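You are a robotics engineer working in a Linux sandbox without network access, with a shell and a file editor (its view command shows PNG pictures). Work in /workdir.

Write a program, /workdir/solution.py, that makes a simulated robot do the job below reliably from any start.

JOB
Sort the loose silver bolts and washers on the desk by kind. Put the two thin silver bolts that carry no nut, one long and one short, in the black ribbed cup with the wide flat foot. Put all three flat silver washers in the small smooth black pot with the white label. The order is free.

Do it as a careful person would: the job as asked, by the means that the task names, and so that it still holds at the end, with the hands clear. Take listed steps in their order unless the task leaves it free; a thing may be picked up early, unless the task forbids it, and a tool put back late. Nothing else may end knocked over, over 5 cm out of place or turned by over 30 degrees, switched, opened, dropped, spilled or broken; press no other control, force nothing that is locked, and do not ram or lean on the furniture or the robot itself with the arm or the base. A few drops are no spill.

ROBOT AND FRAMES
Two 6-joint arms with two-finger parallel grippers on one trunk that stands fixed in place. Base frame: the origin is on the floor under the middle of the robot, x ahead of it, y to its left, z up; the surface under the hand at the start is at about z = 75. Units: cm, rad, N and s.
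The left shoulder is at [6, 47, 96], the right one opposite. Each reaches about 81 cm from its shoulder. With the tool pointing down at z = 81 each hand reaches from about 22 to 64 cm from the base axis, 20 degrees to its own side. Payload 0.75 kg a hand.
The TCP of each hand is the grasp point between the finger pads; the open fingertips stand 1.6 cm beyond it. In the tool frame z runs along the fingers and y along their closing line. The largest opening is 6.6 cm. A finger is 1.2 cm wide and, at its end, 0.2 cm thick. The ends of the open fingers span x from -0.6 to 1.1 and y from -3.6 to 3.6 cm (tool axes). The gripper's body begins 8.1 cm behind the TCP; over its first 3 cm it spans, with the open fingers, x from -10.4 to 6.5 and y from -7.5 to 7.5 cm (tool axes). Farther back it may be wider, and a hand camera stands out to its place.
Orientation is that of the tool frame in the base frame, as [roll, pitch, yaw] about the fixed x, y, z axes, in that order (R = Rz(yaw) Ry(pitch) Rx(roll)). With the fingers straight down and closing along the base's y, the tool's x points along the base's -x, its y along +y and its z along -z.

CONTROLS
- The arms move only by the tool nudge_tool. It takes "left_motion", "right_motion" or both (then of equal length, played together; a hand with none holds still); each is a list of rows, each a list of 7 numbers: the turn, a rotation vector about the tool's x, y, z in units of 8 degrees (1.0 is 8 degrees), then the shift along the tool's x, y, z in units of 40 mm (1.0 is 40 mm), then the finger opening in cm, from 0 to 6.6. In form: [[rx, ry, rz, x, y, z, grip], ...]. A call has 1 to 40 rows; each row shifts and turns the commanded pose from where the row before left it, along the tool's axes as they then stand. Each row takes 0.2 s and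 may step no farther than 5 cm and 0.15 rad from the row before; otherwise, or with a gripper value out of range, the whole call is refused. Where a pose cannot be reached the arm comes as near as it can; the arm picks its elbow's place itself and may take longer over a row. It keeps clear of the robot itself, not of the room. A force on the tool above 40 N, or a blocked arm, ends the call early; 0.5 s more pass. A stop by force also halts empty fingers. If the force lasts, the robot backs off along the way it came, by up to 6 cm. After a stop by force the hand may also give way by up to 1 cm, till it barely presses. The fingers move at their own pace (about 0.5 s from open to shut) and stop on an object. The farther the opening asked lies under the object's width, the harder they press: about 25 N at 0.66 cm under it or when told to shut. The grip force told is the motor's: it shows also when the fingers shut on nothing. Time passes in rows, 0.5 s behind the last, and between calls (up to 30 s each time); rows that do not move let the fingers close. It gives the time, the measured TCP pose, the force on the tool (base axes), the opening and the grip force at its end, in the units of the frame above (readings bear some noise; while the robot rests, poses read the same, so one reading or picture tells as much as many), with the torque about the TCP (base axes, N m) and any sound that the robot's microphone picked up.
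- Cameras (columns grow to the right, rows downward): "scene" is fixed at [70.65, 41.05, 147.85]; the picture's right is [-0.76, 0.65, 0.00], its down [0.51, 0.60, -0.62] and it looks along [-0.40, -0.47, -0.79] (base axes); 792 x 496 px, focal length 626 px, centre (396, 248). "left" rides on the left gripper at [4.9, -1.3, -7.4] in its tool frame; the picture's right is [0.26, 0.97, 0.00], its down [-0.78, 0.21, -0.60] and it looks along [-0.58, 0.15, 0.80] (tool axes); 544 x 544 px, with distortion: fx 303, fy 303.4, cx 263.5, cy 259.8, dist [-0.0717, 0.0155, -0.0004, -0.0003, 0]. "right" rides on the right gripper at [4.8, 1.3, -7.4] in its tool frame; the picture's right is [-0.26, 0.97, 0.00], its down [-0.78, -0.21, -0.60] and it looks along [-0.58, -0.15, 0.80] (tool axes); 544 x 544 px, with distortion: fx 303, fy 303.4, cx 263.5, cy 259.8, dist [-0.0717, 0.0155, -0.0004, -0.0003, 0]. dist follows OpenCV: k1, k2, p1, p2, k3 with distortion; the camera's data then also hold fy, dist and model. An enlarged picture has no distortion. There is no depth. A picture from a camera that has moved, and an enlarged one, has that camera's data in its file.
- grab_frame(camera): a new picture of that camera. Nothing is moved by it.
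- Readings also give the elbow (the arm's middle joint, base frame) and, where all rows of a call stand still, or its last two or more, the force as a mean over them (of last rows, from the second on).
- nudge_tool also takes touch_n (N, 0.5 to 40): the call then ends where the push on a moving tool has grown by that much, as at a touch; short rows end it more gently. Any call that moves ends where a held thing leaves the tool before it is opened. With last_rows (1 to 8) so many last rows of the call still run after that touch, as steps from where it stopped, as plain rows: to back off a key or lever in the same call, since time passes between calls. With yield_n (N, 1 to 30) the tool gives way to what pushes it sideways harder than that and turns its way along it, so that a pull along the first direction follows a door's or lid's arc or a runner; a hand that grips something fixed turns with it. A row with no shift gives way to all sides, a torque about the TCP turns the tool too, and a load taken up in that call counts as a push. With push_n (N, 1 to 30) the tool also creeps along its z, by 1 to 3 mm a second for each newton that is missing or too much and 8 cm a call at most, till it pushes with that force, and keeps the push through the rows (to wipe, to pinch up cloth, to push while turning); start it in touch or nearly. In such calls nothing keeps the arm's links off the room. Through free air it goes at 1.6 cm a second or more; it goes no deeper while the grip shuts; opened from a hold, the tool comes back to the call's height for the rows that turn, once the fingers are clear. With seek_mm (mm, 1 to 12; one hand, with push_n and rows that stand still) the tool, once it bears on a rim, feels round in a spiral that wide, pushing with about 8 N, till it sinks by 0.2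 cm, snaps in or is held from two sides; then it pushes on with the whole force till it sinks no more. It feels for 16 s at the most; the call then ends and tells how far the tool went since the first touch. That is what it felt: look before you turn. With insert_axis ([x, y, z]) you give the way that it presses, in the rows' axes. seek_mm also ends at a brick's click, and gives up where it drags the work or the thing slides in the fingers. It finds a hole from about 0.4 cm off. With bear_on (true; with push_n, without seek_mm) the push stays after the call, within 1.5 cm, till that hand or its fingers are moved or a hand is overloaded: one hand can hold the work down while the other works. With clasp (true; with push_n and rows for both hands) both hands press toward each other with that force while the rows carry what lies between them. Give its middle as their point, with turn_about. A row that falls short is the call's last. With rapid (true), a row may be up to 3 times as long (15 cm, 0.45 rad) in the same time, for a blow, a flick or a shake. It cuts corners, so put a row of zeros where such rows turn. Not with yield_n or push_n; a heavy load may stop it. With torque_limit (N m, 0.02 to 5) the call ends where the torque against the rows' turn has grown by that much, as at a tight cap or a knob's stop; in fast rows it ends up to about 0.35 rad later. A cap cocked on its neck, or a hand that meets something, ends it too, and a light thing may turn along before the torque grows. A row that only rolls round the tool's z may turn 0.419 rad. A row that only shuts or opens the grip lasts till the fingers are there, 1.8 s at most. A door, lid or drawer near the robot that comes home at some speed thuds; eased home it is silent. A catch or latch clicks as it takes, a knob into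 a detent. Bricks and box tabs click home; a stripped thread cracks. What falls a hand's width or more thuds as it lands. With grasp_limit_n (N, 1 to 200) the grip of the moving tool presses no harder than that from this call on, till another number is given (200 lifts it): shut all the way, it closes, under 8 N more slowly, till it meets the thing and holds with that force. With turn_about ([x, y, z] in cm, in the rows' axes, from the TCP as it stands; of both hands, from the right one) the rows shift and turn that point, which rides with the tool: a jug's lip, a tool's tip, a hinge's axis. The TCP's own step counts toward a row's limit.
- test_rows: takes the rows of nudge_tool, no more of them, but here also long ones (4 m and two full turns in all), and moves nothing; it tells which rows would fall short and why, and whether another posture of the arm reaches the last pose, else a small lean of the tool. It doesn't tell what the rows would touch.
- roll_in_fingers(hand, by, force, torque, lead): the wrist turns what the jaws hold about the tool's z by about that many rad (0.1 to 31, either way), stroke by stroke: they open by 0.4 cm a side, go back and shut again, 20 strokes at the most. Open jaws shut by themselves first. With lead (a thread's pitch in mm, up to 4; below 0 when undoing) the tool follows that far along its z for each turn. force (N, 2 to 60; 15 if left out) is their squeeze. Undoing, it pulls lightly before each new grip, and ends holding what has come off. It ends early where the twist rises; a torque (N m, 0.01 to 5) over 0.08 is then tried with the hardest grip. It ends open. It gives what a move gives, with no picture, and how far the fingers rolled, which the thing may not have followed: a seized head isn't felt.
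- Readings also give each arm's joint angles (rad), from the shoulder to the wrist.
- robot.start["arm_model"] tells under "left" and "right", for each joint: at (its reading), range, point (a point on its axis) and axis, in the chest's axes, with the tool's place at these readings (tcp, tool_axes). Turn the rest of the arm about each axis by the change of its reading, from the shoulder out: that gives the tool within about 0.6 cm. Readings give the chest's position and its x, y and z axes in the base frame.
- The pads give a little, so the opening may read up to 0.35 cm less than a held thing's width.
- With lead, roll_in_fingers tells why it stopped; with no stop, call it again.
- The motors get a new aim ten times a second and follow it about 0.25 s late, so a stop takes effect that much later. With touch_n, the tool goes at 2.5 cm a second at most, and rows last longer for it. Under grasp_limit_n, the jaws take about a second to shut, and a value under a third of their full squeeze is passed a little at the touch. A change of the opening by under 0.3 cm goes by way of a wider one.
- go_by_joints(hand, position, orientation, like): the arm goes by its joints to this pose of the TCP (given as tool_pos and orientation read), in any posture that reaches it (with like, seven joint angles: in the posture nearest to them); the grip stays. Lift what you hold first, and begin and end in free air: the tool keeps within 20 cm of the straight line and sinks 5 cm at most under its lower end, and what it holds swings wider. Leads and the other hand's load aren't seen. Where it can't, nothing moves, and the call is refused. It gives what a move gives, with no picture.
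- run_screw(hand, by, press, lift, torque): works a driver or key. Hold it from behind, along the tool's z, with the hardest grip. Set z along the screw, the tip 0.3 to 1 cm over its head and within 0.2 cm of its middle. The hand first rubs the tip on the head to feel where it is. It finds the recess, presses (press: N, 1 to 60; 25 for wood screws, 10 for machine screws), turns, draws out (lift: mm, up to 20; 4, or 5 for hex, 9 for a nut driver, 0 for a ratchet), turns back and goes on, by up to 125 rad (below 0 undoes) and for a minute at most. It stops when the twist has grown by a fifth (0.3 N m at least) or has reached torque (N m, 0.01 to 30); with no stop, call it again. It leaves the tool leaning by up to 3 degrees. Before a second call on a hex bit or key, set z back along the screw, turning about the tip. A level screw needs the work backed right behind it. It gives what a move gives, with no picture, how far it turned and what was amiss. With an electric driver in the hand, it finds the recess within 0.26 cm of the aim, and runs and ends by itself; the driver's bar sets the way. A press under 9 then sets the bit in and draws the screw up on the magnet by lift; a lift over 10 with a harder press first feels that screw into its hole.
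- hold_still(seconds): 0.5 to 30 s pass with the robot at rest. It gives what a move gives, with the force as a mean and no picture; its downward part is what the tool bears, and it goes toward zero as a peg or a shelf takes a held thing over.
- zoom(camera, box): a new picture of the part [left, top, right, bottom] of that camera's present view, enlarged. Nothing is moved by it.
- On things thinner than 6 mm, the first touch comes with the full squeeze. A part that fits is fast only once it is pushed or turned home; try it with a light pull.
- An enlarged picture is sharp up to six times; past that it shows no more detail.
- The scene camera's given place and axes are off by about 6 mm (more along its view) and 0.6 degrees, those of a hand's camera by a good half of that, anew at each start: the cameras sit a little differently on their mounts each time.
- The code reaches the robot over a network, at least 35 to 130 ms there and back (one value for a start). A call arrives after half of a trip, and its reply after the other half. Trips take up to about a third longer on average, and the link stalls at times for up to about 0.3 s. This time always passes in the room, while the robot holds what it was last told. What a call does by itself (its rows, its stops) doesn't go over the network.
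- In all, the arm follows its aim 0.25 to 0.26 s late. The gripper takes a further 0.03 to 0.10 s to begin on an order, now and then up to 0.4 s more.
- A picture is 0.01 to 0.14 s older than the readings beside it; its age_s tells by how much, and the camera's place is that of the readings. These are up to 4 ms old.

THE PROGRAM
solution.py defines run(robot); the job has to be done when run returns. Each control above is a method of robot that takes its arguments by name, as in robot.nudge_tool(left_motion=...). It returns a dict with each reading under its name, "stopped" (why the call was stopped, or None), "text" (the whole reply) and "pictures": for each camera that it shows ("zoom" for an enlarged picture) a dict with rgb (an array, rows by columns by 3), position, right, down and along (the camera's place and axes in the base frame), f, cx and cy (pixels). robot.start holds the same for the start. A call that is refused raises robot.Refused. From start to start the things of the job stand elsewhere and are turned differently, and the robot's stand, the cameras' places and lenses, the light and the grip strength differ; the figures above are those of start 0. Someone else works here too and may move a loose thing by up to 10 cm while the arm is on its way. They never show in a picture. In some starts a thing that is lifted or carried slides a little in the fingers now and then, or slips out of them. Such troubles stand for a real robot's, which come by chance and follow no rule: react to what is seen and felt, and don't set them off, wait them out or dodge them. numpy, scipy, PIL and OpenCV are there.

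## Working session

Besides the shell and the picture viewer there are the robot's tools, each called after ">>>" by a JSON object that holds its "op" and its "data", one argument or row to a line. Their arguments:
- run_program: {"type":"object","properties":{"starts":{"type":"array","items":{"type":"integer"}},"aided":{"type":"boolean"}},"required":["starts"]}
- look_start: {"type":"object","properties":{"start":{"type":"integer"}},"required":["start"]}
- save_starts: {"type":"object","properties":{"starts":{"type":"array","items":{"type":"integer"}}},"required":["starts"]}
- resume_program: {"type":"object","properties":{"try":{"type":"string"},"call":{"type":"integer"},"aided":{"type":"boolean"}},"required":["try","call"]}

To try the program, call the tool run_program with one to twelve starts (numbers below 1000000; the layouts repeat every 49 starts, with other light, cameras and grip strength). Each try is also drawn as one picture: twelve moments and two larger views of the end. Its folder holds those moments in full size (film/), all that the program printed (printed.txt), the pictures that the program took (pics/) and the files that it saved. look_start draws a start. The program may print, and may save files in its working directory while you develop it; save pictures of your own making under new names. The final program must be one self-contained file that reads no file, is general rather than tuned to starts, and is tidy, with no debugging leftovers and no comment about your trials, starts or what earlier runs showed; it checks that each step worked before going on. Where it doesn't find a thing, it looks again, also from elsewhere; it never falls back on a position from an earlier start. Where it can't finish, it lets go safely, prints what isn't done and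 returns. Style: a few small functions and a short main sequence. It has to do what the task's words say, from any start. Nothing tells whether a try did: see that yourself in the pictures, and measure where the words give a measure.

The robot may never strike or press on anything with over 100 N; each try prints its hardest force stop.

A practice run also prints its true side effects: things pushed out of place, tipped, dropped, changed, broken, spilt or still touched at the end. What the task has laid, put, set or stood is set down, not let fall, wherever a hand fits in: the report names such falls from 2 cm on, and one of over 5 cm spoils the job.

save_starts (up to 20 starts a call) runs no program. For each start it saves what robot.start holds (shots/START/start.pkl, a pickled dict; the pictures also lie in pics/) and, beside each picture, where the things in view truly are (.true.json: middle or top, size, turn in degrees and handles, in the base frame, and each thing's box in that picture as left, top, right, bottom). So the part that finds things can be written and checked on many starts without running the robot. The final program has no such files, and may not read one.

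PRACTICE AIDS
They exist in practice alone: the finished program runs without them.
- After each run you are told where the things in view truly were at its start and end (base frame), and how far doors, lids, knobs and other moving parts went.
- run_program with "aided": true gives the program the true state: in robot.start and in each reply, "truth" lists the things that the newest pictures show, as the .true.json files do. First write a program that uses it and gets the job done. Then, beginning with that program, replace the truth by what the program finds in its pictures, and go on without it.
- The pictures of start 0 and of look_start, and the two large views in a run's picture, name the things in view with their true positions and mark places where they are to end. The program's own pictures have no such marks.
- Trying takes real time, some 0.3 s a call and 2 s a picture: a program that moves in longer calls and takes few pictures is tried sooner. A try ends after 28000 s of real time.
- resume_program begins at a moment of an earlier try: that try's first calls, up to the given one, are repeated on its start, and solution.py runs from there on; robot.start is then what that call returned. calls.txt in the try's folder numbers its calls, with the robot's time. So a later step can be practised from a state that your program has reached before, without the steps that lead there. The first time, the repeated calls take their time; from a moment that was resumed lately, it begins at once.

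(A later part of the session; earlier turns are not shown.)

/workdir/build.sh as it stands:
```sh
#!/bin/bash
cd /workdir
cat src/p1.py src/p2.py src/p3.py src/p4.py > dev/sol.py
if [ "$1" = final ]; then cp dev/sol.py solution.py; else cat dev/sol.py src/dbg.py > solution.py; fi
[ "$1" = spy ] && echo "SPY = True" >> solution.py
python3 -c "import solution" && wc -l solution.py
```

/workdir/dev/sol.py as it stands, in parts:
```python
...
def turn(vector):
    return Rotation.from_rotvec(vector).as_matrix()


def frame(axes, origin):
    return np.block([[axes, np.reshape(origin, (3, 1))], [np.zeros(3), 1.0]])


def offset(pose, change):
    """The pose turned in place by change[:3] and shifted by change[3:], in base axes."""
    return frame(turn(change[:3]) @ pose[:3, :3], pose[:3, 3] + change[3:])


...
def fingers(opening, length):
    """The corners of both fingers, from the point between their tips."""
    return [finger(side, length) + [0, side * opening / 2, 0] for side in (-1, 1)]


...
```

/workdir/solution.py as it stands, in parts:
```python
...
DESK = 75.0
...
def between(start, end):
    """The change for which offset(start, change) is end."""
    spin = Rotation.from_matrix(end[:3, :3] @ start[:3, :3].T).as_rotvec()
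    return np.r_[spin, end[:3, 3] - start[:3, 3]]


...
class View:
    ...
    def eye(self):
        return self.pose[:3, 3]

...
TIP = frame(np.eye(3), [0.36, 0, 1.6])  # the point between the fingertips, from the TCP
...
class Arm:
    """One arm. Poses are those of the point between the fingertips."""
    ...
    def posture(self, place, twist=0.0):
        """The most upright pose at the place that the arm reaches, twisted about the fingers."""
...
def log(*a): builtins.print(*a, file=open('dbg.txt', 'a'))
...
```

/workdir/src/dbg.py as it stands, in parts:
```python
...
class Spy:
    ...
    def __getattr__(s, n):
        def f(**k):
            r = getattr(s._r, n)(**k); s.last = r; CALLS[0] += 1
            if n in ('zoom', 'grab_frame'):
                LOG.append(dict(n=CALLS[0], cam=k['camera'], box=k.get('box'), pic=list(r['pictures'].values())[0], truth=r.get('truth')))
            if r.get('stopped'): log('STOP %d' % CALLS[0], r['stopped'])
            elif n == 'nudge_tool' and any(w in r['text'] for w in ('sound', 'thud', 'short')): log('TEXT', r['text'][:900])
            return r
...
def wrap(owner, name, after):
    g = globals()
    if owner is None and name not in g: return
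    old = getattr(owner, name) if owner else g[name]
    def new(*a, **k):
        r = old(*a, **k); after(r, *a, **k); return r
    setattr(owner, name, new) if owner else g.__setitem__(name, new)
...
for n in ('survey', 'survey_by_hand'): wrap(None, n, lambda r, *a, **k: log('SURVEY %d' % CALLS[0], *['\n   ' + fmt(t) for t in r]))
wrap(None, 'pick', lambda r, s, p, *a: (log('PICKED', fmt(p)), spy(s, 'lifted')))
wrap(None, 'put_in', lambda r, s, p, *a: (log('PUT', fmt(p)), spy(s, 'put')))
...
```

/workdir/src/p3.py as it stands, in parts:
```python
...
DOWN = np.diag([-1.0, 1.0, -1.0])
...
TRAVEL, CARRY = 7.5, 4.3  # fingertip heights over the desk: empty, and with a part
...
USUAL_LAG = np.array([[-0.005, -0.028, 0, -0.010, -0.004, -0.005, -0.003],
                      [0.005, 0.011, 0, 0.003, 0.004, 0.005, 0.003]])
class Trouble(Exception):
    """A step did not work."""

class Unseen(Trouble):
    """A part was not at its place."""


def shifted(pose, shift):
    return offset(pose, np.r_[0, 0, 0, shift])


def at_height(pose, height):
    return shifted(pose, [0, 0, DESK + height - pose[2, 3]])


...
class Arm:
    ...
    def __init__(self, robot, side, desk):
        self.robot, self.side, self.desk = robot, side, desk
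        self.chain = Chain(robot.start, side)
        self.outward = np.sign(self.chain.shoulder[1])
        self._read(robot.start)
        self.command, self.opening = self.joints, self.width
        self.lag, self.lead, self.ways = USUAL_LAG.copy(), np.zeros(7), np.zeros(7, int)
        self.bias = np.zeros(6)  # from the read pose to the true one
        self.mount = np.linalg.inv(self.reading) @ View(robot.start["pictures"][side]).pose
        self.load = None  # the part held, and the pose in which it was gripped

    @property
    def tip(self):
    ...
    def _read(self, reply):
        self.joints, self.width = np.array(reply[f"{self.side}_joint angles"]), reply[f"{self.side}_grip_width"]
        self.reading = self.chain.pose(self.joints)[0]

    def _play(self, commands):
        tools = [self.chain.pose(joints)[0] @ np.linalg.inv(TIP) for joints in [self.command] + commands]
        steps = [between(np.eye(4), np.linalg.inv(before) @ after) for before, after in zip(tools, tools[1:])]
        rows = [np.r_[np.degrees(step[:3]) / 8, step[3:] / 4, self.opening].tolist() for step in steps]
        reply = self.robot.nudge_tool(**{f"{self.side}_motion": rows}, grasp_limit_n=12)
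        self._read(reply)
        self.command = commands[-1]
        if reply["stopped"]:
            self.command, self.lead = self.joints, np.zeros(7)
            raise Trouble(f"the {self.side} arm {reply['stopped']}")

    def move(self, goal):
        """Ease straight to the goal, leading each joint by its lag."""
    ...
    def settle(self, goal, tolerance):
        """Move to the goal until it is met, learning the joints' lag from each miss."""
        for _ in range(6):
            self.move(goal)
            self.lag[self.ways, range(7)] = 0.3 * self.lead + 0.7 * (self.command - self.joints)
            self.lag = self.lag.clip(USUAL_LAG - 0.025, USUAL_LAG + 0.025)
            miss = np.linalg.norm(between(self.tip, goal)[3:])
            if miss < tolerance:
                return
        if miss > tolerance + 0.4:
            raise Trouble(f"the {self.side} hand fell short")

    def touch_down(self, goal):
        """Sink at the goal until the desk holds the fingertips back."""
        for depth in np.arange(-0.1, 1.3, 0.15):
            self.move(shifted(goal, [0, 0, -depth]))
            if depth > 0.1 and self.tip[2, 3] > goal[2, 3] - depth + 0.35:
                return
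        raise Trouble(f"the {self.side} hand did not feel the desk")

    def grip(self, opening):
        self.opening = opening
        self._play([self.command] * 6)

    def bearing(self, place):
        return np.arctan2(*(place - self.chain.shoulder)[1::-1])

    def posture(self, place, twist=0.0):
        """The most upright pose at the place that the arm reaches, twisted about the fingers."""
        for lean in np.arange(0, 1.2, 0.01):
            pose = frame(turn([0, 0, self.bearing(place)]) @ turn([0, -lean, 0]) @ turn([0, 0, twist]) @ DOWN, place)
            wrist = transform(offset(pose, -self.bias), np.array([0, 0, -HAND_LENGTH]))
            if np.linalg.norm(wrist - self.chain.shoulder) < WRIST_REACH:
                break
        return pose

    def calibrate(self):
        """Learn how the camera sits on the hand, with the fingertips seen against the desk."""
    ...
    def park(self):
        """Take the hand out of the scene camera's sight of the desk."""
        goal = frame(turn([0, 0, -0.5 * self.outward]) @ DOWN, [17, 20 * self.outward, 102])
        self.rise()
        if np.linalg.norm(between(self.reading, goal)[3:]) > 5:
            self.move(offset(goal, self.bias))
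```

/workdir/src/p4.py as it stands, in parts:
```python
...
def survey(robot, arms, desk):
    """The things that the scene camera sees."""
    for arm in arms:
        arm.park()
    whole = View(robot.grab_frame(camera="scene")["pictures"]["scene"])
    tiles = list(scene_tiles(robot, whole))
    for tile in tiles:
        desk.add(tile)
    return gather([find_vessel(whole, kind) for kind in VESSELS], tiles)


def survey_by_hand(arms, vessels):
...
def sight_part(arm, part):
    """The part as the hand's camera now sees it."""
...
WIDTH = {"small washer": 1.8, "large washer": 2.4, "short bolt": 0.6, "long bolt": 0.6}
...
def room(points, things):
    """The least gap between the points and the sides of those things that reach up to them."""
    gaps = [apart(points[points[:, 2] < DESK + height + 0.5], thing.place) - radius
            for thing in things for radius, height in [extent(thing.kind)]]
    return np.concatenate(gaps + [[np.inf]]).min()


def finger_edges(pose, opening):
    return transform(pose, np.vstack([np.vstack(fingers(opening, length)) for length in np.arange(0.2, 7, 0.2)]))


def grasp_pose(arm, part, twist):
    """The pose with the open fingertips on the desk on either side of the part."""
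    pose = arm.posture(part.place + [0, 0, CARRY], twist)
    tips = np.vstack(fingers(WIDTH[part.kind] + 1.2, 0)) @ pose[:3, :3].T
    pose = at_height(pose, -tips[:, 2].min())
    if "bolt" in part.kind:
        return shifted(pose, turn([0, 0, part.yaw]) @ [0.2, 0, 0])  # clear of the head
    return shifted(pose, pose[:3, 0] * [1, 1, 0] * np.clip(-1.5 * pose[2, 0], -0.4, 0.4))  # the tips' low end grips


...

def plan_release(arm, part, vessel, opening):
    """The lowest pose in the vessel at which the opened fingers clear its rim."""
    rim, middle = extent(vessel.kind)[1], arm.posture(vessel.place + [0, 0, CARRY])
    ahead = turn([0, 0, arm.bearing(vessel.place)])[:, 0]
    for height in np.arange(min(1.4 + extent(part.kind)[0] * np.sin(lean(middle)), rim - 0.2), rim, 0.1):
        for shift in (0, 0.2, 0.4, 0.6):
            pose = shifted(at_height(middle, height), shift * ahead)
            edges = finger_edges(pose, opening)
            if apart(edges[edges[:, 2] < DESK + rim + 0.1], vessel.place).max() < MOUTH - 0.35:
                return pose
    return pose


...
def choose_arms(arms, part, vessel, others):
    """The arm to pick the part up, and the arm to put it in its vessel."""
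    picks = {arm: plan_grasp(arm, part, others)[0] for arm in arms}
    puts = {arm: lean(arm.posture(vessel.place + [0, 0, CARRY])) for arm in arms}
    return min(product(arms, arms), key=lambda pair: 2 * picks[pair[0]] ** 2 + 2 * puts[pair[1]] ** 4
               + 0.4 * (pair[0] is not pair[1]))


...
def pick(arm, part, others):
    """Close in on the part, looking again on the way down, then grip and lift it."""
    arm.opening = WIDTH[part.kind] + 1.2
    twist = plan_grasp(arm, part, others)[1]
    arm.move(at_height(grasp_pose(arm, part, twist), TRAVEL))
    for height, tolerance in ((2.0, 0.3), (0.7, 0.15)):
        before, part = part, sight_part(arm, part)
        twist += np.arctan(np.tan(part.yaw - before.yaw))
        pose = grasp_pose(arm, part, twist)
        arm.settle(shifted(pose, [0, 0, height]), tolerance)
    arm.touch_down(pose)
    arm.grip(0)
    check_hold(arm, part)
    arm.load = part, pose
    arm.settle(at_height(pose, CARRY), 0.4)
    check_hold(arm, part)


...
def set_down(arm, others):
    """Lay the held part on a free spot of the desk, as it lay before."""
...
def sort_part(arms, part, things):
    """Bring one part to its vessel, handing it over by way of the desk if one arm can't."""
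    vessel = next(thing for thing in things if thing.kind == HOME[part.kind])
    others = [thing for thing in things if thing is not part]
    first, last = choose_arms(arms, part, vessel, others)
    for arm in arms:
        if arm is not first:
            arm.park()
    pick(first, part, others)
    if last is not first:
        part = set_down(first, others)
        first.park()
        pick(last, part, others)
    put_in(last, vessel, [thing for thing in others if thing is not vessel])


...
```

```bash
cd /workdir; cat > src/exp2.py <<'E'

def _run(robot):
    arm = Arm(robot, 'right', None)
    def ok(x, y, tw, h):
        s = between(np.eye(4), TIP @ np.linalg.inv(arm.reading) @ arm.posture(np.array([x, y, DESK + h]), np.radians(tw)) @ np.linalg.inv(TIP))
        return 'every row' in robot.test_rows(right_motion=[np.r_[np.degrees(s[:3]) / 8, s[3:] / 4, 3.6].tolist()])['text']
    ys = list(range(-28, 13, 4))
    log('      ', ' '.join('%4d' % y for y in ys))
    for h, tws in ((0, (-135, -100, -70, -45, -20, 0, 30, 60, 100)), (7.5, (-70, 0, 60))):
      for tw in tws:
        out = []
        for y in ys:
            lo, hi = 14, 30
            for _ in range(4):
                m = (lo + hi) / 2
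                if ok(m, y, tw, h): hi = m
                else: lo = m
            out.append('%4d' % hi)
        log('%d %4d' % (h, tw), *out)
E
./build.sh; cat src/exp2.py >> solution.py; grep -E "SIGHT|PICKED|LOOK|TEXT|reach" runs/007_start2/dbg.txt | cut -c1-150 | head -50
```

```text
967 solution.py
 LOOK 15 right q 0.82 A 311 0.8 0.82 bias [-0.67 -1.31  0.44] [ 1.43  0.66 -0.27] tip [ 39.34 -10.41  82.29]
 SIGHT small washer [ 37.75 -11.2   75.  ] 0 0.82 moved [-0.04  0.02  0.  ]
 LOOK 17 right q 0.84 A 180 0.84 bias [-0.49 -1.04  0.55] [ 1.4   0.57 -0.22] tip [ 37.74 -11.02  77.15]
 SIGHT small washer [ 37.75 -11.2   75.  ] 0 0.76 moved [-0.  0.  0.]
PICKED small washer [ 37.8  -11.21  75.  ] 0 0.77
 LOOK 34 right q 0.81 A 152 0.81 bias [-0.87 -0.89  0.49] [ 1.19  0.68 -0.23] tip [ 44.52 -18.27  79.39]
 SIGHT pot [ 43.95 -18.48  75.  ] 0 0.70 moved [-0.58 -0.08  0.  ]
 LOOK 45 right q 0.83 A 353 0.83 0.83 bias [-0.59 -1.38  0.15] [ 1.56  0.5  -0.49] tip [34.17 -0.85 82.17]
 SIGHT small washer [33.61 -0.51 75.  ] 0 0.81 moved [-0.03  0.06  0.  ]
 LOOK 47 right q 0.86 A 189 0.86 bias [-0.49 -1.34  0.28] [ 1.57  0.49 -0.35] tip [33.58 -0.73 77.  ]
 SIGHT small washer [33.61 -0.51 75.  ] 0 0.77 moved [-0.  0.  0.]
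PICKED small washer [33.64 -0.57 75.  ] 0 0.76
 LOOK 70 right q 0.79 A 194 0.79 0.79 bias [-0.78 -1.04  0.38] [ 1.26  0.7  -0.16] tip [ 44.16 -18.17  79.43]
 SIGHT pot [ 43.92 -18.44  75.  ] 0 0.65 moved [-0.61 -0.05  0.  ]
 LOOK 84 left q 0.73 A 242 0.7 0.73 bias [-0.57 -0.31  0.8 ] [ 1.51  0.17 -0.86] tip [45.37 11.85 81.62]
 SIGHT long bolt [43.2  11.55 75.  ] 188 0.77 moved [-0.34 -0.02  0.  ]
 LOOK 86 left q 0.77 A 181 0.77 bias [-0.44 -0.33  0.57] [ 1.49  0.1  -0.8 ] tip [43.14 11.46 77.06]
 SIGHT long bolt [43.12 11.52 75.  ] 370 0.73 moved [-0.08 -0.03  0.  ]
PICKED long bolt [43.54 11.57 75.  ] 12 0.75
 LOOK 113 left q 0.78 A 137 0.77 0.78 bias [-0.77 -0.26  1.01] [ 1.47 -0.25 -0.58] tip [50.34  4.1  79.58]
 SIGHT cup [50.27  4.53 75.  ] 0 0.71 moved [ 0. -0.  0.]
 LOOK 125 right q 0.75 A 233 0.75 0.75 bias [-0.55 -1.24  0.11] [ 1.78  0.47 -0.53] tip [24.22  2.41 81.94]
 SIGHT large washer [23.31  3.   75.  ] 0 0.60 moved [0.01 0.05 0.  ]
 LOOK 128 right q 0.72 A 106 0.72 bias [-0.48 -1.27  0.15] [ 1.8   0.39 -0.5 ] tip [23.43  2.93 77.02]
 SIGHT large washer [23.22  2.98 75.  ] 0 0.61 moved [-0.09 -0.02  0.  ]
PICKED large washer [23.3   2.95 75.  ] 0 0.67
 LOOK 150 right q 0.78 A 211 0.78 0.78 bias [-0.85 -0.94  0.37] [ 1.24  0.71 -0.22] tip [ 43.73 -17.89  79.58]
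 SIGHT pot [ 43.94 -18.42  75.  ] 0 0.64 moved [-0.59 -0.02  0.  ]
 LOOK 163 left q 0.84 A 200 0.84 bias [-0.96 -0.37  0.53] [ 1.3  -0.32 -0.77] tip [24.04  7.82 82.54]
 SIGHT long bolt [24.09  7.82 75.  ] -126 0.50 moved [-0.01 -0.17  0.  ]
 LOOK 166 left q 0.86 A 91 0.86 bias [-1.12 -0.05  0.57] [ 1.28 -0.29 -0.67] tip [23.88  7.86 77.04]
 SIGHT short bolt [24.14  8.06 75.  ] -126 0.59 moved [0.04 0.24 0.  ]
PICKED short bolt [24.1   7.99 75.  ] -126 0.62
 LOOK 190 left q 0.73 A 169 0.73 bias [-0.91 -0.17  0.65] [ 1.5  -0.22 -0.56] tip [50.21  4.38 79.29]
 SIGHT cup [50.27  4.53 75.  ] 0 0.67 moved [ 0. -0.  0.]
```

>>> {"op": "run_program", "data": {
  "starts": [4],
  "aided": true
}}

```text
start 4: the program ran to its end; ended at 64 s after 528 calls; force stops 0; side effects: none; picture: runs/010_start4/film.png
truly, at the start (base frame, cm): long six-millimetre bolt middle [35.2, 27.3, 75.4], turned -157.0 degrees; ribbed end cap middle [57.1, 14.8, 76.2], turned -20.0 degrees; short six-millimetre bolt middle [27.6, 10.1, 75.4], turned 133.0 degrees; eight-millimetre washer middle [32.8, 4.1, 75.1], turned 57.0 degrees; small black pot middle [48.2, -17.6, 76.7], turned 153.0 degrees; six-millimetre washer middle [27.0, -11.8, 75.1], turned -15.0 degrees; six-millimetre washer middle [34.3, -19.3, 75.1], turned -154.0 degrees; vented controller lid middle [55.9, 32.8, 78.4], turned -61.0 degrees; black controller box middle [56.6, 33.1, 76.6], turned -69.0 degrees; yellow bolt middle [51.5, -24.0, 76.8], turned -78.0 degrees; yellow nut middle [51.5, -24.0, 76.4], turned -78.0 degrees; big silver bolt middle [55.0, -30.0, 77.1], turned -78.0 degrees; big silver nut middle [55.0, -30.0, 76.5], turned -78.0 degrees; medium spanner middle [63.0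, -17.0, 75.4], turned -28.0 degrees
truly, at the end (base frame, cm): long six-millimetre bolt middle [35.2, 27.3, 75.4], turned -157.0 degrees; ribbed end cap middle [57.1, 14.8, 76.2], turned -20.0 degrees; short six-millimetre bolt middle [27.6, 10.1, 75.4], turned 133.0 degrees; eight-millimetre washer middle [32.8, 4.1, 75.1], turned 57.0 degrees; small black pot middle [48.2, -17.6, 76.7], turned 153.0 degrees; six-millimetre washer middle [27.0, -11.8, 75.1], turned -15.0 degrees; six-millimetre washer middle [34.3, -19.3, 75.1], turned -154.0 degrees; vented controller lid middle [55.9, 32.8, 78.4], turned -61.0 degrees; black controller box middle [56.6, 33.1, 76.6], turned -69.0 degrees; yellow bolt middle [51.5, -24.0, 76.8], turned -78.0 degrees; yellow nut middle [51.5, -24.0, 76.4], turned -78.0 degrees; big silver bolt middle [55.0, -30.0, 77.1], turned -78.0 degrees; big silver nut middle [55.0, -30.0, 76.5], turned -78.0 degrees; medium spanner middle [63.0, -17.0, 75.4], turned -28.0 degrees
```

```bash
cd /workdir; cut -c1-420 runs/010_start4/dbg.txt
```

```text
        -28  -24  -20  -16  -12   -8   -4    0    4    8   12
0 -135   24   24   24   24   24   24   24   24   24   25   26
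0 -100   24   24   24   24   23   23   23   23   23   23   23
0  -70   22   22   21   21   21   20   21   21   21   21   21
0  -45   21   22   22   22   22   22   23   23   23   23   23
0  -20   23   23   24   24   24   24   24   24   24   24   25
0    0   24   24   24   24   24   24   24   24   24   25   25
0   30   24   24   24   24   24   24   24   24   24   25   26
0   60   25   25   25   25   25   25   25   25   24   25   26
0  100   24   23   23   23   23   22   22   22   22   22   22
7  -70   19   19   19   19   19   19   19   19   19   18   18
7    0   21   21   21   21   21   22   22   21   21   21   21
7   60   22   21   21   21   21   21   21   21   19   21   21
CPU 1.6439813159999999
```

```bash
cd /workdir; python3 - <<'E'
import re
p=open('src/p3.py').read()
def rep(s,a,b):
    assert s.count(a)==1,(a,s.count(a)); return s.replace(a,b)
p=rep(p,'''        self._read(robot.start)
        self.command, self.opening = self.joints, self.width
        self.lag, self.lead, self.ways = USUAL_LAG.copy(), np.zeros(7), np.zeros(7, int)
''','''        self.restart(robot.start)
        self.opening, self.lag, self.ways = self.width, USUAL_LAG.copy(), np.zeros(7, int)
''')
p=rep(p,'''        self.load = None  # the part held, and the pose in which it was gripped
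''','''        self.load = None  # the part held, and the pose in which it was gripped
        self.other = None
''')
p=rep(p,'''    def _play(self, commands):
        tools = [self.chain.pose(joints)[0] @ np.linalg.inv(TIP) for joints in [self.command] + commands]
        steps = [between(np.eye(4), np.linalg.inv(before) @ after) for before, after in zip(tools, tools[1:])]
        rows = [np.r_[np.degrees(step[:3]) / 8, step[3:] / 4, self.opening].tolist() for step in steps]
        reply = self.robot.nudge_tool(**{f"{self.side}_motion": rows}, grasp_limit_n=12)
        self._read(reply)
        self.command = commands[-1]
        if reply["stopped"]:
            self.command, self.lead = self.joints, np.zeros(7)
            raise Trouble(f"the {self.side} arm {reply['stopped']}")
''','''    def restart(self, reply):
        """Take the measured pose as the commanded one, as the robot does at a stop."""
        self._read(reply)
        self.command, self.lead = self.joints, np.zeros(7)

    def _motion(self, poses):
        tools = [pose @ np.linalg.inv(TIP) for pose in [self.chain.pose(self.command)[0]] + poses]
        steps = [between(np.eye(4), np.linalg.inv(before) @ after) for before, after in zip(tools, tools[1:])]
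        rows = [np.r_[np.degrees(step[:3]) / 8, step[3:] / 4, self.opening].tolist() for step in steps]
        return {f"{self.side}_motion": rows}

    def _play(self, commands):
        motion = self._motion([self.chain.pose(joints)[0] for joints in commands])
        reply = self.robot.nudge_tool(**motion, grasp_limit_n=12)
        self._read(reply)
        self.command = commands[-1]
        if reply["stopped"]:
            self.restart(reply)
            self.other.restart(reply)
            raise Trouble(f"the {self.side} arm {reply['stopped']}")

    def reaches(self, goal):
        return "short" not in self.robot.test_rows(**self._motion([offset(goal, -self.bias)]))["text"]
''')
p=rep(p,'''            self.lag[self.ways, range(7)] = 0.3 * self.lead + 0.7 * (self.command - self.joints)
            self.lag = self.lag.clip(USUAL_LAG - 0.025, USUAL_LAG + 0.025)
''','''            shares = np.array([0.65 - 0.45 * self.ways, 0.2 + 0.45 * self.ways])
            self.lag += shares * (self.command - self.joints - self.lead)
            self.lag = self.lag.clip(USUAL_LAG - 0.045, USUAL_LAG + 0.045)
''')
p=rep(p,'goal[2, 3] - depth + 0.35','goal[2, 3] - depth + 0.45')
p=rep(p,'''    def posture(self, place, twist=0.0):
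        """The most upright pose at the place that the arm reaches, twisted about the fingers."""
        for lean in np.arange(0, 1.2, 0.01):
            pose = frame(turn([0, 0, self.bearing(place)]) @ turn([0, -lean, 0]) @ turn([0, 0, twist]) @ DOWN, place)
''','''    def posture(self, place, twist=0.0, tilt=0.0):
        """The most upright pose in reach at the place, twisted about the fingers and tilted off the trunk."""
        facing = turn([0, tilt, 0]) @ turn([0, 0, self.bearing(place)])
        for angle in np.arange(0, 1.2, 0.01):
            pose = frame(facing @ turn([0, -angle, 0]) @ turn([0, 0, twist]) @ DOWN, place)
''')
open('src/p3.py','w').write(p)
p=open('src/p4.py').read()
a=p.index('def grasp_pose'); b=p.index('def plan_release')
p=p[:a]+'''def grasp_pose(arm, part, twist, tilt):
    """The pose with the open fingertips on the desk on either side of the part."""
    pose = arm.posture(part.place + [0, 0, CARRY], twist, tilt)
    tips = np.vstack(fingers(WIDTH[part.kind] + 1.2, 0)) @ pose[:3, :3].T
    skid = turn([0, 0, arm.bearing(part.place)]) @ [0.15, 0, 0]  # of a hand that presses on the desk
    pose = shifted(at_height(pose, -tips[:, 2].min()), -skid)
    if "bolt" in part.kind:
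        return shifted(pose, turn([0, 0, part.yaw]) @ [0.2, 0, 0])  # clear of the head
    return shifted(pose, 0.8 * pose[2, 0] * pose[:3, 0] * [1, 1, 0])  # the tips' low end grips


def rank_grasps(arm, part, others):
    """This arm's grasps of the part as (awkwardness, twist, tilt), the handiest first."""
    def cost(twist, tilt):
        pose = grasp_pose(arm, part, twist, tilt)
        closing = pose[:3, 1]
        if "bolt" in part.kind:
            skew = 2 * abs(closing[2]) + 15 * (closing @ turn([0, 0, part.yaw])[:, 0]) ** 2
        else:
            skew = 10 * abs(closing[2]) + 0.1 * abs(closing[0])  # level, and along the desk's edge
        crowding = max(0.7 - room(finger_edges(pose, WIDTH[part.kind] + 1.2), others), 0)
        return lean(pose) + skew + crowding + 0.03 * abs(twist)

    tilts = (0, 0.12, 0.24, 0.36) if part.place[0] < 30 else (0,)
    return sorted((cost(*turns), *turns) for turns in product(np.radians(np.arange(-100, 101, 5)), tilts))


def plan_grasp(arm, part, others):
    """The twist and tilt of the handiest grasp that keeps the hand clear of the trunk."""
    for _, twist, tilt in rank_grasps(arm, part, others)[:40]:
        if arm.reaches(shifted(grasp_pose(arm, part, twist, tilt), [-0.8, 0, -1])):
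            return twist, tilt
    raise Unfit(f"the {part.kind} is out of reach")


'''+p[b:]
p=rep(p,'plan_grasp(arm, part, others)[0] for','rank_grasps(arm, part, others)[0][0] for')
a=p.index('    twist = plan_grasp(arm, part, others)[1]'); b=p.index('    arm.grip(0)\n')
p=p[:a]+'''    arm.move(at_height(grasp_pose(arm, part, *plan_grasp(arm, part, others)), TRAVEL))
    rough = sight_part(arm, part)
    twist, tilt = plan_grasp(arm, rough, others)
    arm.settle(shifted(grasp_pose(arm, rough, twist, tilt), [0, 0, 2]), 0.4)
    part = sight_part(arm, rough)
    pose = grasp_pose(arm, part, twist + np.arctan(np.tan(part.yaw - rough.yaw)), tilt)
    arm.settle(shifted(pose, [0, 0, 0.7]), 0.25)
    arm.touch_down(pose)
    arm.grip(WIDTH[part.kind] - 0.4)  # a hard first touch would shoot the part out
'''+p[b:]
p=rep(p,'''    for arm in arms:
        if arm is not first:
            arm.park()
    pick(first, part, others)
    if last is not first:
        part = set_down(first, others)
        first.park()
        pick(last, part, others)
''','''    pick(first, part, others)
    if last is not first:
        pick(last, set_down(first, others), others)
''')
p=rep(p,'''    arm.opening = WIDTH[part.kind] + 1.2
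    arm.move(at_height(grasp''','''    arm.other.park()
    arm.opening = WIDTH[part.kind] + 1.2
    arm.move(at_height(grasp''')
p=rep(p,'''    for arm in arms:
        arm.calibrate()
''','''    arms[1].other, arms[0].other = arms
    for arm in arms:
        arm.calibrate()
''')
p=p.replace('Unseen','Unfit')
open('src/p4.py','w').write(p)
p=open('src/p3.py').read()
p=rep(p,'''class Unseen(Trouble):
    """A part was not at its place."""''','''class Unfit(Trouble):
    """There was no part to be picked up at a place."""''')
open('src/p3.py','w').write(p)
p=open('src/dbg.py').read()
p=rep(p,"wrap(None, 'pick',","wrap(None, 'plan_grasp', lambda r, s, p, *a: log(' PLAN %d' % CALLS[0], s.side, np.degrees(r)))\nwrap(None, 'pick',")
p=rep(p,"log('TEXT', r['text'][:900])","log('TEXT', [l for l in r['text'].split('\\n') if any(w in l for w in ('sound', 'thud', 'short'))])")
open('src/dbg.py','w').write(p)
E
./build.sh spy
```

```text
992 solution.py
```

>>> {"op": "run_program", "data": {
  "starts": [0,1,3,5,6,7,8,9],
  "aided": true
}}

```text
start 0: the program ran to its end; ended at 292 s after 208 calls; force stops 0; side effects: none; picture: runs/011_start0/film.png
truly, at the start (base frame, cm): long six-millimetre bolt middle [48.3, 20.4, 75.4], turned -21.0 degrees; ribbed end cap middle [55.7, 18.9, 76.2], turned 1.0 degrees; short six-millimetre bolt middle [45.1, 8.9, 75.4], turned -104.0 degrees; eight-millimetre washer middle [45.1, 1.3, 75.1], turned 113.0 degrees; small black pot middle [54.8, -7.6, 76.7], turned -94.0 degrees; six-millimetre washer middle [44.4, -4.2, 75.1], turned 124.0 degrees; six-millimetre washer middle [48.1, -22.2, 75.1], turned 108.0 degrees; vented controller lid middle [60.9, 32.8, 78.4], turned -61.0 degrees; black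 controller box middle [61.6, 33.1, 76.6], turned -69.0 degrees; yellow bolt middle [56.5, -24.0, 76.8], turned -78.0 degrees; yellow nut middle [56.5, -24.0, 76.4], turned -78.0 degrees; big silver bolt middle [60.0, -30.0, 77.1], turned -78.0 degrees; big silver nut middle [60.0, -30.0, 76.5], turned -78.0 degrees; medium spanner middle [68.0, -17.0, 75.4], turned -28.0 degrees
truly, at the end (base frame, cm): long six-millimetre bolt middle [55.2, 18.6, 75.8], turned -25.0 degrees; ribbed end cap middle [55.7, 18.9, 76.2], turned 1.0 degrees; short six-millimetre bolt middle [55.6, 19.3, 75.8], turned -31.0 degrees; eight-millimetre washer middle [55.2, -7.5, 75.5], turned 115.0 degrees; small black pot middle [54.8, -7.7, 76.7], turned -93.0 degrees; six-millimetre washer middle [55.2, -7.5, 75.7], turned 115.0 degrees; six-millimetre washer middle [55.4, -7.1, 75.8], turned 145.0 degrees

start 1: the program ran to its end; ended at 327 s after 201 calls; force stops 0; side effects: none; picture: runs/011_start1/film.png
truly, at the start (base frame, cm): long six-millimetre bolt middle [40.7, 20.2, 75.4], turned -109.0 degrees; ribbed end cap middle [54.4, 9.3, 76.2], turned -42.0 degrees; short six-millimetre bolt middle [27.2, 15.2, 75.4], turned -123.0 degrees; eight-millimetre washer middle [31.4, 0.4, 75.1], turned -93.0 degrees; small black pot middle [60.4, -9.5, 76.7], turned 152.0 degrees; six-millimetre washer middle [26.7, -12.7, 75.1], turned 55.0 degrees; six-millimetre washer middle [46.2, -20.8, 75.1], turned -59.0 degrees; vented controller lid middle [55.9, 27.8, 78.4], turned -61.0 degrees; black controller box middle [56.6, 28.1, 76.6], turned -69.0 degrees; yellow bolt middle [51.5, -29.0, 76.8], turned -78.0 degrees; yellow nut middle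 [51.5, -29.0, 76.4], turned -78.0 degrees; big silver bolt middle [55.0, -35.0, 77.1], turned -78.0 degrees; big silver nut middle [55.0, -35.0, 76.5], turned -78.0 degrees
truly, at the end (base frame, cm): long six-millimetre bolt middle [54.2, 9.2, 75.8], turned -36.0 degrees; ribbed end cap middle [54.4, 9.3, 76.2], turned -42.0 degrees; short six-millimetre bolt middle [54.8, 10.0, 75.8], turned -31.0 degrees; eight-millimetre washer middle [57.1, -11.7, 75.8], turned -70.0 degrees; small black pot middle [56.8, -11.9, 76.7], turned 153.0 degrees

start 3: the program ran to its end; ended at 1075 s after 358 calls; force stops 0; side effects: none; picture: runs/011_start3/film.png
truly, at the start (base frame, cm): long six-millimetre bolt middle [35.3, 15.2, 75.4], turned -102.0 degrees; ribbed end cap middle [50.7, 11.6, 76.2], turned 138.0 degrees; short six-millimetre bolt middle [29.4, 13.3, 75.4], turned 67.0 degrees; eight-millimetre washer middle [24.1, 11.4, 75.1], turned -64.0 degrees; small black pot middle [58.9, -0.4, 76.7], turned 41.0 degrees; six-millimetre washer middle [23.8, -5.0, 75.1], turned -71.0 degrees; six-millimetre washer middle [45.6, -9.3, 75.1], turned 39.0 degrees; yellow bolt middle [51.5, -19.0, 76.8], turned -78.0 degrees; yellow nut middle [51.5, -19.0, 76.4], turned -78.0 degrees; big silver bolt middle [55.0, -25.0, 77.1], turned -78.0 degrees; big silver nut middle [55.0, -25.0, 76.5], turned -78.0 degrees; vented controller lid middle [55.9, 37.8, 78.4], turned -61.0 degrees; medium spanner middle [63.0, -12.0, 75.4], turned -28.0 degrees; black controller box middle [56.6, 38.1, 76.6], turned -69.0 degrees; green circuit board middle [63.0, -35.0, 76.0], turned -82.0 degrees
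truly, at the end (base frame, cm): long six-millimetre bolt middle [50.8, 11.8, 76.3], turned -39.0 degrees; ribbed end cap middle [50.7, 11.6, 76.2], turned 138.0 degrees; short six-millimetre bolt middle [51.0, 11.0, 75.8], turned 104.0 degrees; eight-millimetre washer middle [24.1, 11.4, 75.1], turned -64.0 degrees; small black pot middle [59.2, -0.3, 76.7], turned 42.0 degrees; six-millimetre washer middle [23.8, -5.0, 75.1], turned -71.0 degrees; six-millimetre washer middle [59.9, 0.2, 75.5], turned 88.0 degrees; yellow bolt middle [51.5, -19.0, 76.8], turned -78.0 degrees; yellow nut middle [51.5, -19.0, 76.4], turned -78.0 degrees
truly, parts that move: controller power button slides from 0 (shut) to 2 (open) mm: -0 at the start, -0 to -0 on the way, -0 at the end; alt key slides from 0 (shut) to 1 (open) mm: -0 at the start, -0 to -0 on the way, -0 at the end; touch pad slides from 0 (shut) to 1 (open) mm: -0 at the start, -0 to -0 on the way, -0 at the end; shift key slides from 0 (shut) to 1 (open) mm: -0 at the start, -0 to -0 on the way, -0 at the end; letter z key slides from 0 (shut) to 1 (open) mm: -0 at the start, -0 to -0 on the way, -0 at the end; caps key slides from 0 (shut) to 1 (open) mm: -0 at the start, -0 to -0 on the way, -0 at the end; letter x key slides from 0 (shut) to 1 (open) mm: -0 at the start, -0 to -0 on the way, -0 at the end; ctrl key slides from 0 (shut) to 1 (open) mm: -0 at the start, -0 to -0 on the way, -0 at the end
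Looking again: the long bolt is not where it was seen
Looking again: the long bolt is not where it was seen
Looking again: the short bolt is not where it was seen
Looking again: the long bolt is not where it was seen
Looking again: the small washer is not where it was seen
Not done: 2 of the parts for the pot not put in

start 5: the program ran to its end; ended at 1602 s after 584 calls; force stops 1, the hardest at 40 N; side effects: bolt long is still touched; bolt long was dropped, not set down; picture: runs/011_start5/film.png
truly, at the start (base frame, cm): long six-millimetre bolt middle [46.0, 23.5, 75.4], turned 21.0 degrees; ribbed end cap middle [55.5, 6.7, 76.2], turned 26.0 degrees; short six-millimetre bolt middle [27.8, 17.8, 75.4], turned 118.0 degrees; eight-millimetre washer middle [36.3, -2.6, 75.1], turned 126.0 degrees; small black pot middle [50.3, -11.3, 76.7], turned -173.0 degrees; six-millimetre washer middle [28.0, -10.5, 75.1], turned -62.0 degrees; six-millimetre washer middle [38.8, -18.7, 75.1], turned 55.0 degrees; yellow bolt middle [51.5, -29.0, 76.8], turned -78.0 degrees; yellow nut middle [51.5, -29.0, 76.4], turned -78.0 degrees; vented controller lid middle [55.9, 27.8, 78.4], turned -61.0 degrees; black controller box middle [56.6, 28.1, 76.6], turned -69.0 degrees; big silver bolt middle [55.0, -35.0, 77.1], turned -78.0 degrees; big silver nut middle [55.0, -35.0, 76.5], turned -78.0 degrees; medium spanner middle [63.0, -22.0, 75.4], turned -28.0 degrees
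truly, at the end (base frame, cm): long six-millimetre bolt middle [16.4, 20.0, 83.7], turned -31.0 degrees; ribbed end cap middle [55.5, 6.7, 76.2], turned 26.0 degrees; short six-millimetre bolt middle [55.3, 6.9, 75.8], turned 140.0 degrees; eight-millimetre washer middle [50.3, -11.1, 75.8], turned -113.0 degrees; small black pot middle [50.3, -11.3, 76.7], turned -173.0 degrees; six-millimetre washer middle [50.2, -11.4, 75.5], turned -8.0 degrees; six-millimetre washer middle [50.3, -11.4, 75.6], turned 83.0 degrees; yellow bolt middle [51.5, -29.0, 76.8], turned -78.0 degrees; yellow nut middle [51.5, -29.0, 76.4], turned -78.0 degrees
truly, parts that move: controller power button slides from 0 (shut) to 2 (open) mm: -0 at the start, -0 to -0 on the way, -0 at the end; touch pad slides from 0 (shut) to 1 (open) mm: -0 at the start, -0 to -0 on the way, -0 at the end; ctrl key slides from 0 (shut) to 1 (open) mm: -0 at the start, -0 to -0 on the way, -0 at the end; alt key slides from 0 (shut) to 1 (open) mm: -0 at the start, -0 to -0 on the way, -0 at the end; shift key slides from 0 (shut) to 1 (open) mm: -0 at the start, -0 to -0 on the way, -0 at the end; letter z key slides from 0 (shut) to 1 (open) mm: -0 at the start, -0 to -0 on the way, -0 at the end; letter x key slides from 0 (shut) to 1 (open) mm: -0 at the start, -0 to -0 on the way, -0 at the end; space key slides from 0 (shut) to 1 (open) mm: -0 at the start, -0 to -0 on the way, -0 at the end
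Looking again: the left arm stopped in row 1 (left hand): the force on the tool passed its limit at 40 N (the readings are from after the stop); the commanded pose is now the measured one
Looking again: the right arm stopped in row 8 (right hand): the held thing left the tool; the commanded pose is now the measured one
Looking again: the short bolt is not where it was seen
Looking again: the short bolt is not where it was seen
Looking again: the long bolt is not where it was seen
Looking again: the long bolt is not where it was seen
Looking again: the short bolt is not where it was seen
Looking again: the long bolt is not where it was seen
Looking again: the long bolt is not where it was seen
Looking again: the long bolt is not where it was seen
Looking again: the short bolt is not in the fingers
Not done: 1 of the parts for the cup not put in

start 6: the program ran to its end; ended at 868 s after 408 calls; force stops 0; side effects: none; picture: runs/011_start6/film.png
truly, at the start (base frame, cm): long six-millimetre bolt middle [40.2, 17.8, 75.4], turned 136.0 degrees; ribbed end cap middle [54.4, 15.0, 76.2], turned -85.0 degrees; short six-millimetre bolt middle [23.9, 6.3, 75.4], turned -48.0 degrees; eight-millimetre washer middle [24.3, -0.6, 75.1], turned -25.0 degrees; small black pot middle [56.2, -10.1, 76.7], turned -164.0 degrees; six-millimetre washer middle [34.9, -8.5, 75.1], turned 102.0 degrees; six-millimetre washer middle [42.2, -18.4, 75.1], turned -122.0 degrees; yellow bolt middle [51.5, -29.0, 76.8], turned -78.0 degrees; yellow nut middle [51.5, -29.0, 76.4], turned -78.0 degrees; big silver bolt middle [55.0, -35.0, 77.1], turned -78.0 degrees; big silver nut middle [55.0, -35.0, 76.5], turned -78.0 degrees; medium spanner middle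 [63.0, -22.0, 75.4], turned -28.0 degrees; vented controller lid middle [55.9, 27.8, 78.4], turned -61.0 degrees; black controller box middle [56.6, 28.1, 76.6], turned -69.0 degrees; green circuit board middle [63.0, -45.0, 76.0], turned -82.0 degrees
truly, at the end (base frame, cm): long six-millimetre bolt middle [54.8, 14.4, 75.8], turned 150.0 degrees; ribbed end cap middle [54.4, 15.0, 76.2], turned -85.0 degrees; short six-millimetre bolt middle [54.8, 15.3, 75.8], turned -31.0 degrees; eight-millimetre washer middle [56.4, -10.0, 75.7], turned 24.0 degrees; small black pot middle [56.1, -10.1, 76.7], turned -164.0 degrees; six-millimetre washer middle [56.5, -9.7, 75.8], turned -98.0 degrees; yellow bolt middle [51.5, -29.0, 76.8], turned -78.0 degrees; yellow nut middle [51.5, -29.0, 76.4], turned -78.0 degrees
truly, parts that move: touch pad slides from 0 (shut) to 1 (open) mm: -0 at the start, -0 to -0 on the way, -0 at the end; menu key slides from 0 (shut) to 1 (open) mm: -0 at the start, -0 to -0 on the way, -0 at the end; alt key slides from 0 (shut) to 1 (open) mm: -0 at the start, -0 to -0 on the way, -0 at the end; letter x key slides from 0 (shut) to 1 (open) mm: -0 at the start, -0 to -0 on the way, -0 at the end; ctrl key slides from 0 (shut) to 1 (open) mm: -0 at the start, -0 to -0 on the way, -0 at the end; shift key slides from 0 (shut) to 1 (open) mm: -0 at the start, -0 to -0 on the way, -0 at the end; controller power button slides from 0 (shut) to 2 (open) mm: -0 at the start, -0 to -0 on the way, -0 at the end; dot key slides from 0 (shut) to 1 (open) mm: -0 at the start, -0 to -0 on the way, -0 at the end
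Looking again: the long bolt is not in the fingers
Looking again: the long bolt is not where it was seen
Looking again: the long bolt is not where it was seen
Looking again: the long bolt is not where it was seen
Looking again: the short bolt is not in the fingers
Looking again: the short bolt is not in the fingers

start 7: the program ran to its end; ended at 884 s after 413 calls; force stops 0; side effects: none; picture: runs/011_start7/film.png
truly, at the start (base frame, cm): long six-millimetre bolt middle [36.2, 17.8, 75.4], turned 55.0 degrees; ribbed end cap middle [49.0, 1.3, 76.2], turned 48.0 degrees; short six-millimetre bolt middle [32.9, 12.2, 75.4], turned 26.0 degrees; eight-millimetre washer middle [24.9, 1.2, 75.1], turned 160.0 degrees; small black pot middle [47.6, -17.1, 76.7], turned -25.0 degrees; six-millimetre washer middle [28.1, -19.0, 75.1], turned -113.0 degrees; six-millimetre washer middle [42.3, -24.2, 75.1], turned 128.0 degrees; yellow bolt middle [51.5, -29.0, 76.8], turned -78.0 degrees; yellow nut middle [51.5, -29.0, 76.4], turned -78.0 degrees; big silver bolt middle [55.0, -35.0, 77.1], turned -78.0 degrees; big silver nut middle [55.0, -35.0, 76.5], turned -78.0 degrees; vented controller lid middle [55.9, 27.8, 78.4], turned -61.0 degrees; black controller box middle [56.6, 28.1, 76.6], turned -69.0 degrees; medium spanner middle [63.0, -22.0, 75.4], turned -28.0 degrees
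truly, at the end (base frame, cm): long six-millimetre bolt middle [36.1, 17.9, 75.4], turned 58.0 degrees; ribbed end cap middle [49.0, 1.3, 76.2], turned 48.0 degrees; short six-millimetre bolt middle [32.8, 12.2, 75.4], turned 25.0 degrees; eight-millimetre washer middle [47.4, -17.2, 75.7], turned -158.0 degrees; small black pot middle [47.6, -17.1, 76.7], turned -25.0 degrees; six-millimetre washer middle [42.2, -18.4, 75.1], turned -66.0 degrees
Looking again: the left hand did not feel the desk
Looking again: the left hand did not feel the desk
Looking again: the right arm stopped in row 9 (right hand): the held thing left the tool; the commanded pose is now the measured one
Looking again: the left hand did not feel the desk
Looking again: the left hand did not feel the desk
Looking again: the left hand did not feel the desk
Looking again: the left hand did not feel the desk
Looking again: the left hand did not feel the desk
Looking again: the left hand did not feel the desk
Looking again: the left hand did not feel the desk
Looking again: the left hand did not feel the desk
Looking again: the left hand did not feel the desk
Not done: 1 of the parts for the pot not put in
Not done: 2 of the parts for the cup not put in

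start 8: the program ran to its end; ended at 913 s after 367 calls; force stops 0; side effects: none; picture: runs/011_start8/film.png
truly, at the start (base frame, cm): long six-millimetre bolt middle [40.0, 25.5, 75.4], turned 147.0 degrees; ribbed end cap middle [59.5, 18.8, 76.2], turned 19.0 degrees; short six-millimetre bolt middle [32.5, 15.1, 75.4], turned -89.0 degrees; eight-millimetre washer middle [36.0, 3.7, 75.1], turned 9.0 degrees; small black pot middle [52.3, 4.0, 76.7], turned 105.0 degrees; six-millimetre washer middle [28.5, -8.2, 75.1], turned -59.0 degrees; six-millimetre washer middle [44.2, -21.2, 75.1], turned 67.0 degrees; vented controller lid middle [60.9, 32.8, 78.4], turned -61.0 degrees; black controller box middle [61.6, 33.1, 76.6], turned -69.0 degrees; yellow bolt middle [56.5, -24.0, 76.8], turned -78.0 degrees; yellow nut middle [56.5, -24.0, 76.4], turned -78.0 degrees; short five-millimetre bolt middle [55.2, 54.2, 75.3], turned -50.0 degrees; big silver bolt middle [60.0, -30.0, 77.1], turned -78.0 degrees; big silver nut middle [60.0, -30.0, 76.5], turned -78.0 degrees; medium spanner middle [68.0, -17.0, 75.4], turned -28.0 degrees; medium eight-millimetre bolt middle [55.8, 62.3, 75.5], turned -80.0 degrees
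truly, at the end (base frame, cm): long six-millimetre bolt middle [59.6, 18.4, 75.8], turned 93.0 degrees; ribbed end cap middle [59.5, 18.8, 76.2], turned 19.0 degrees; short six-millimetre bolt middle [59.1, 19.1, 76.2], turned -28.0 degrees; eight-millimetre washer middle [52.8, 3.9, 75.7], turned -25.0 degrees; small black pot middle [52.3, 4.1, 76.7], turned 106.0 degrees; six-millimetre washer middle [28.5, -8.2, 75.1], turned -59.0 degrees
truly, parts that move: controller power button slides from 0 (shut) to 2 (open) mm: -0 at the start, -0 to -0 on the way, -0 at the end
Looking again: the long bolt is not where it was seen
Looking again: the short bolt is not where it was seen
Looking again: the long bolt is not where it was seen
Looking again: the long bolt is not where it was seen
Not done: 1 of the parts for the pot not put in

start 9: the program ran to its end; ended at 358 s after 228 calls; force stops 0; side effects: none; picture: runs/011_start9/film.png
truly, at the start (base frame, cm): long six-millimetre bolt middle [35.7, 10.2, 75.4], turned -17.0 degrees; ribbed end cap middle [48.2, 16.5, 76.2], turned -108.0 degrees; short six-millimetre bolt middle [29.3, 3.6, 75.4], turned 60.0 degrees; eight-millimetre washer middle [26.5, -1.3, 75.1], turned -6.0 degrees; small black pot middle [59.2, -4.4, 76.7], turned -103.0 degrees; six-millimetre washer middle [23.8, -18.6, 75.1], turned 43.0 degrees; six-millimetre washer middle [37.5, -21.1, 75.1], turned -8.0 degrees; vented controller lid middle [55.9, 27.8, 78.4], turned -61.0 degrees; black controller box middle [56.6, 28.1, 76.6], turned -69.0 degrees; yellow bolt middle [51.5, -29.0, 76.8], turned -78.0 degrees; yellow nut middle [51.5, -29.0, 76.4], turned -78.0 degrees
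truly, at the end (base frame, cm): long six-millimetre bolt middle [48.0, 16.6, 75.8], turned -35.0 degrees; ribbed end cap middle [48.2, 16.5, 76.2], turned -108.0 degrees; short six-millimetre bolt middle [47.9, 15.7, 75.8], turned 146.0 degrees; eight-millimetre washer middle [60.7, -4.8, 75.8], turned 22.0 degrees; small black pot middle [60.6, -4.9, 76.7], turned -108.0 degrees; six-millimetre washer middle [61.0, -4.6, 75.6], turned 81.0 degrees
truly, parts that move: touch pad slides from 0 (shut) to 1 (open) mm: -0 at the start, -0 to -0 on the way, -0 at the end; space key slides from 0 (shut) to 1 (open) mm: -0 at the start, -0 to -0 on the way, -0 at the end
```

```bash
cd /workdir; for d in runs/011_*; do echo $d; grep -E "PRINT|STOP|TEXT|CPU|Error" $d/dbg.txt | cut -c1-200; done
```

```text
runs/011_start0
CPU 92.370703588
runs/011_start1
CPU 78.166462633
runs/011_start3
PRINT Looking again: the long bolt is not where it was seen
PRINT Looking again: the long bolt is not where it was seen
PRINT Looking again: the short bolt is not where it was seen
PRINT Looking again: the long bolt is not where it was seen
PRINT Looking again: the small washer is not where it was seen
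PRINT Not done: 2 of the parts for the pot not put in
CPU 536.023343177
runs/011_start5
STOP 34 stopped in row 1 (left hand): the force on the tool passed its limit at 40 N (the readings are from after the stop); the commanded pose is now the measured one
PRINT Looking again: the left arm stopped in row 1 (left hand): the force on the tool passed its limit at 40 N (the readings are from after the stop); the commanded pose is now the measured one
STOP 145 stopped in row 8 (right hand): the held thing left the tool; the commanded pose is now the measured one
PRINT Looking again: the right arm stopped in row 8 (right hand): the held thing left the tool; the commanded pose is now the measured one
TEXT ['heard: thud']
PRINT Looking again: the short bolt is not where it was seen
PRINT Looking again: the short bolt is not where it was seen
PRINT Looking again: the long bolt is not where it was seen
PRINT Looking again: the long bolt is not where it was seen
PRINT Looking again: the short bolt is not where it was seen
PRINT Looking again: the long bolt is not where it was seen
PRINT Looking again: the long bolt is not where it was seen
PRINT Looking again: the long bolt is not where it was seen
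PRINT Looking again: the short bolt is not in the fingers
PRINT Not done: 1 of the parts for the cup not put in
CPU 770.6403815709999
runs/011_start6
PRINT Looking again: the long bolt is not in the fingers
PRINT Looking again: the long bolt is not where it was seen
PRINT Looking again: the long bolt is not where it was seen
PRINT Looking again: the long bolt is not where it was seen
PRINT Looking again: the short bolt is not in the fingers
PRINT Looking again: the short bolt is not in the fingers
CPU 401.067171728
runs/011_start7
PRINT Looking again: the left hand did not feel the desk
PRINT Looking again: the left hand did not feel the desk
STOP 91 stopped in row 9 (right hand): the held thing left the tool; the commanded pose is now the measured one
PRINT Looking again: the right arm stopped in row 9 (right hand): the held thing left the tool; the commanded pose is now the measured one
PRINT Looking again: the left hand did not feel the desk
PRINT Looking again: the left hand did not feel the desk
PRINT Looking again: the left hand did not feel the desk
PRINT Looking again: the left hand did not feel the desk
PRINT Looking again: the left hand did not feel the desk
PRINT Looking again: the left hand did not feel the desk
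PRINT Looking again: the left hand did not feel the desk
PRINT Looking again: the left hand did not feel the desk
PRINT Looking again: the left hand did not feel the desk
PRINT Not done: 1 of the parts for the pot not put in
PRINT Not done: 2 of the parts for the cup not put in
CPU 301.617270631
runs/011_start8
PRINT Looking again: the long bolt is not where it was seen
PRINT Looking again: the short bolt is not where it was seen
PRINT Looking again: the long bolt is not where it was seen
PRINT Looking again: the long bolt is not where it was seen
PRINT Not done: 1 of the parts for the pot not put in
CPU 512.588843938
runs/011_start9
CPU 95.927369329
```

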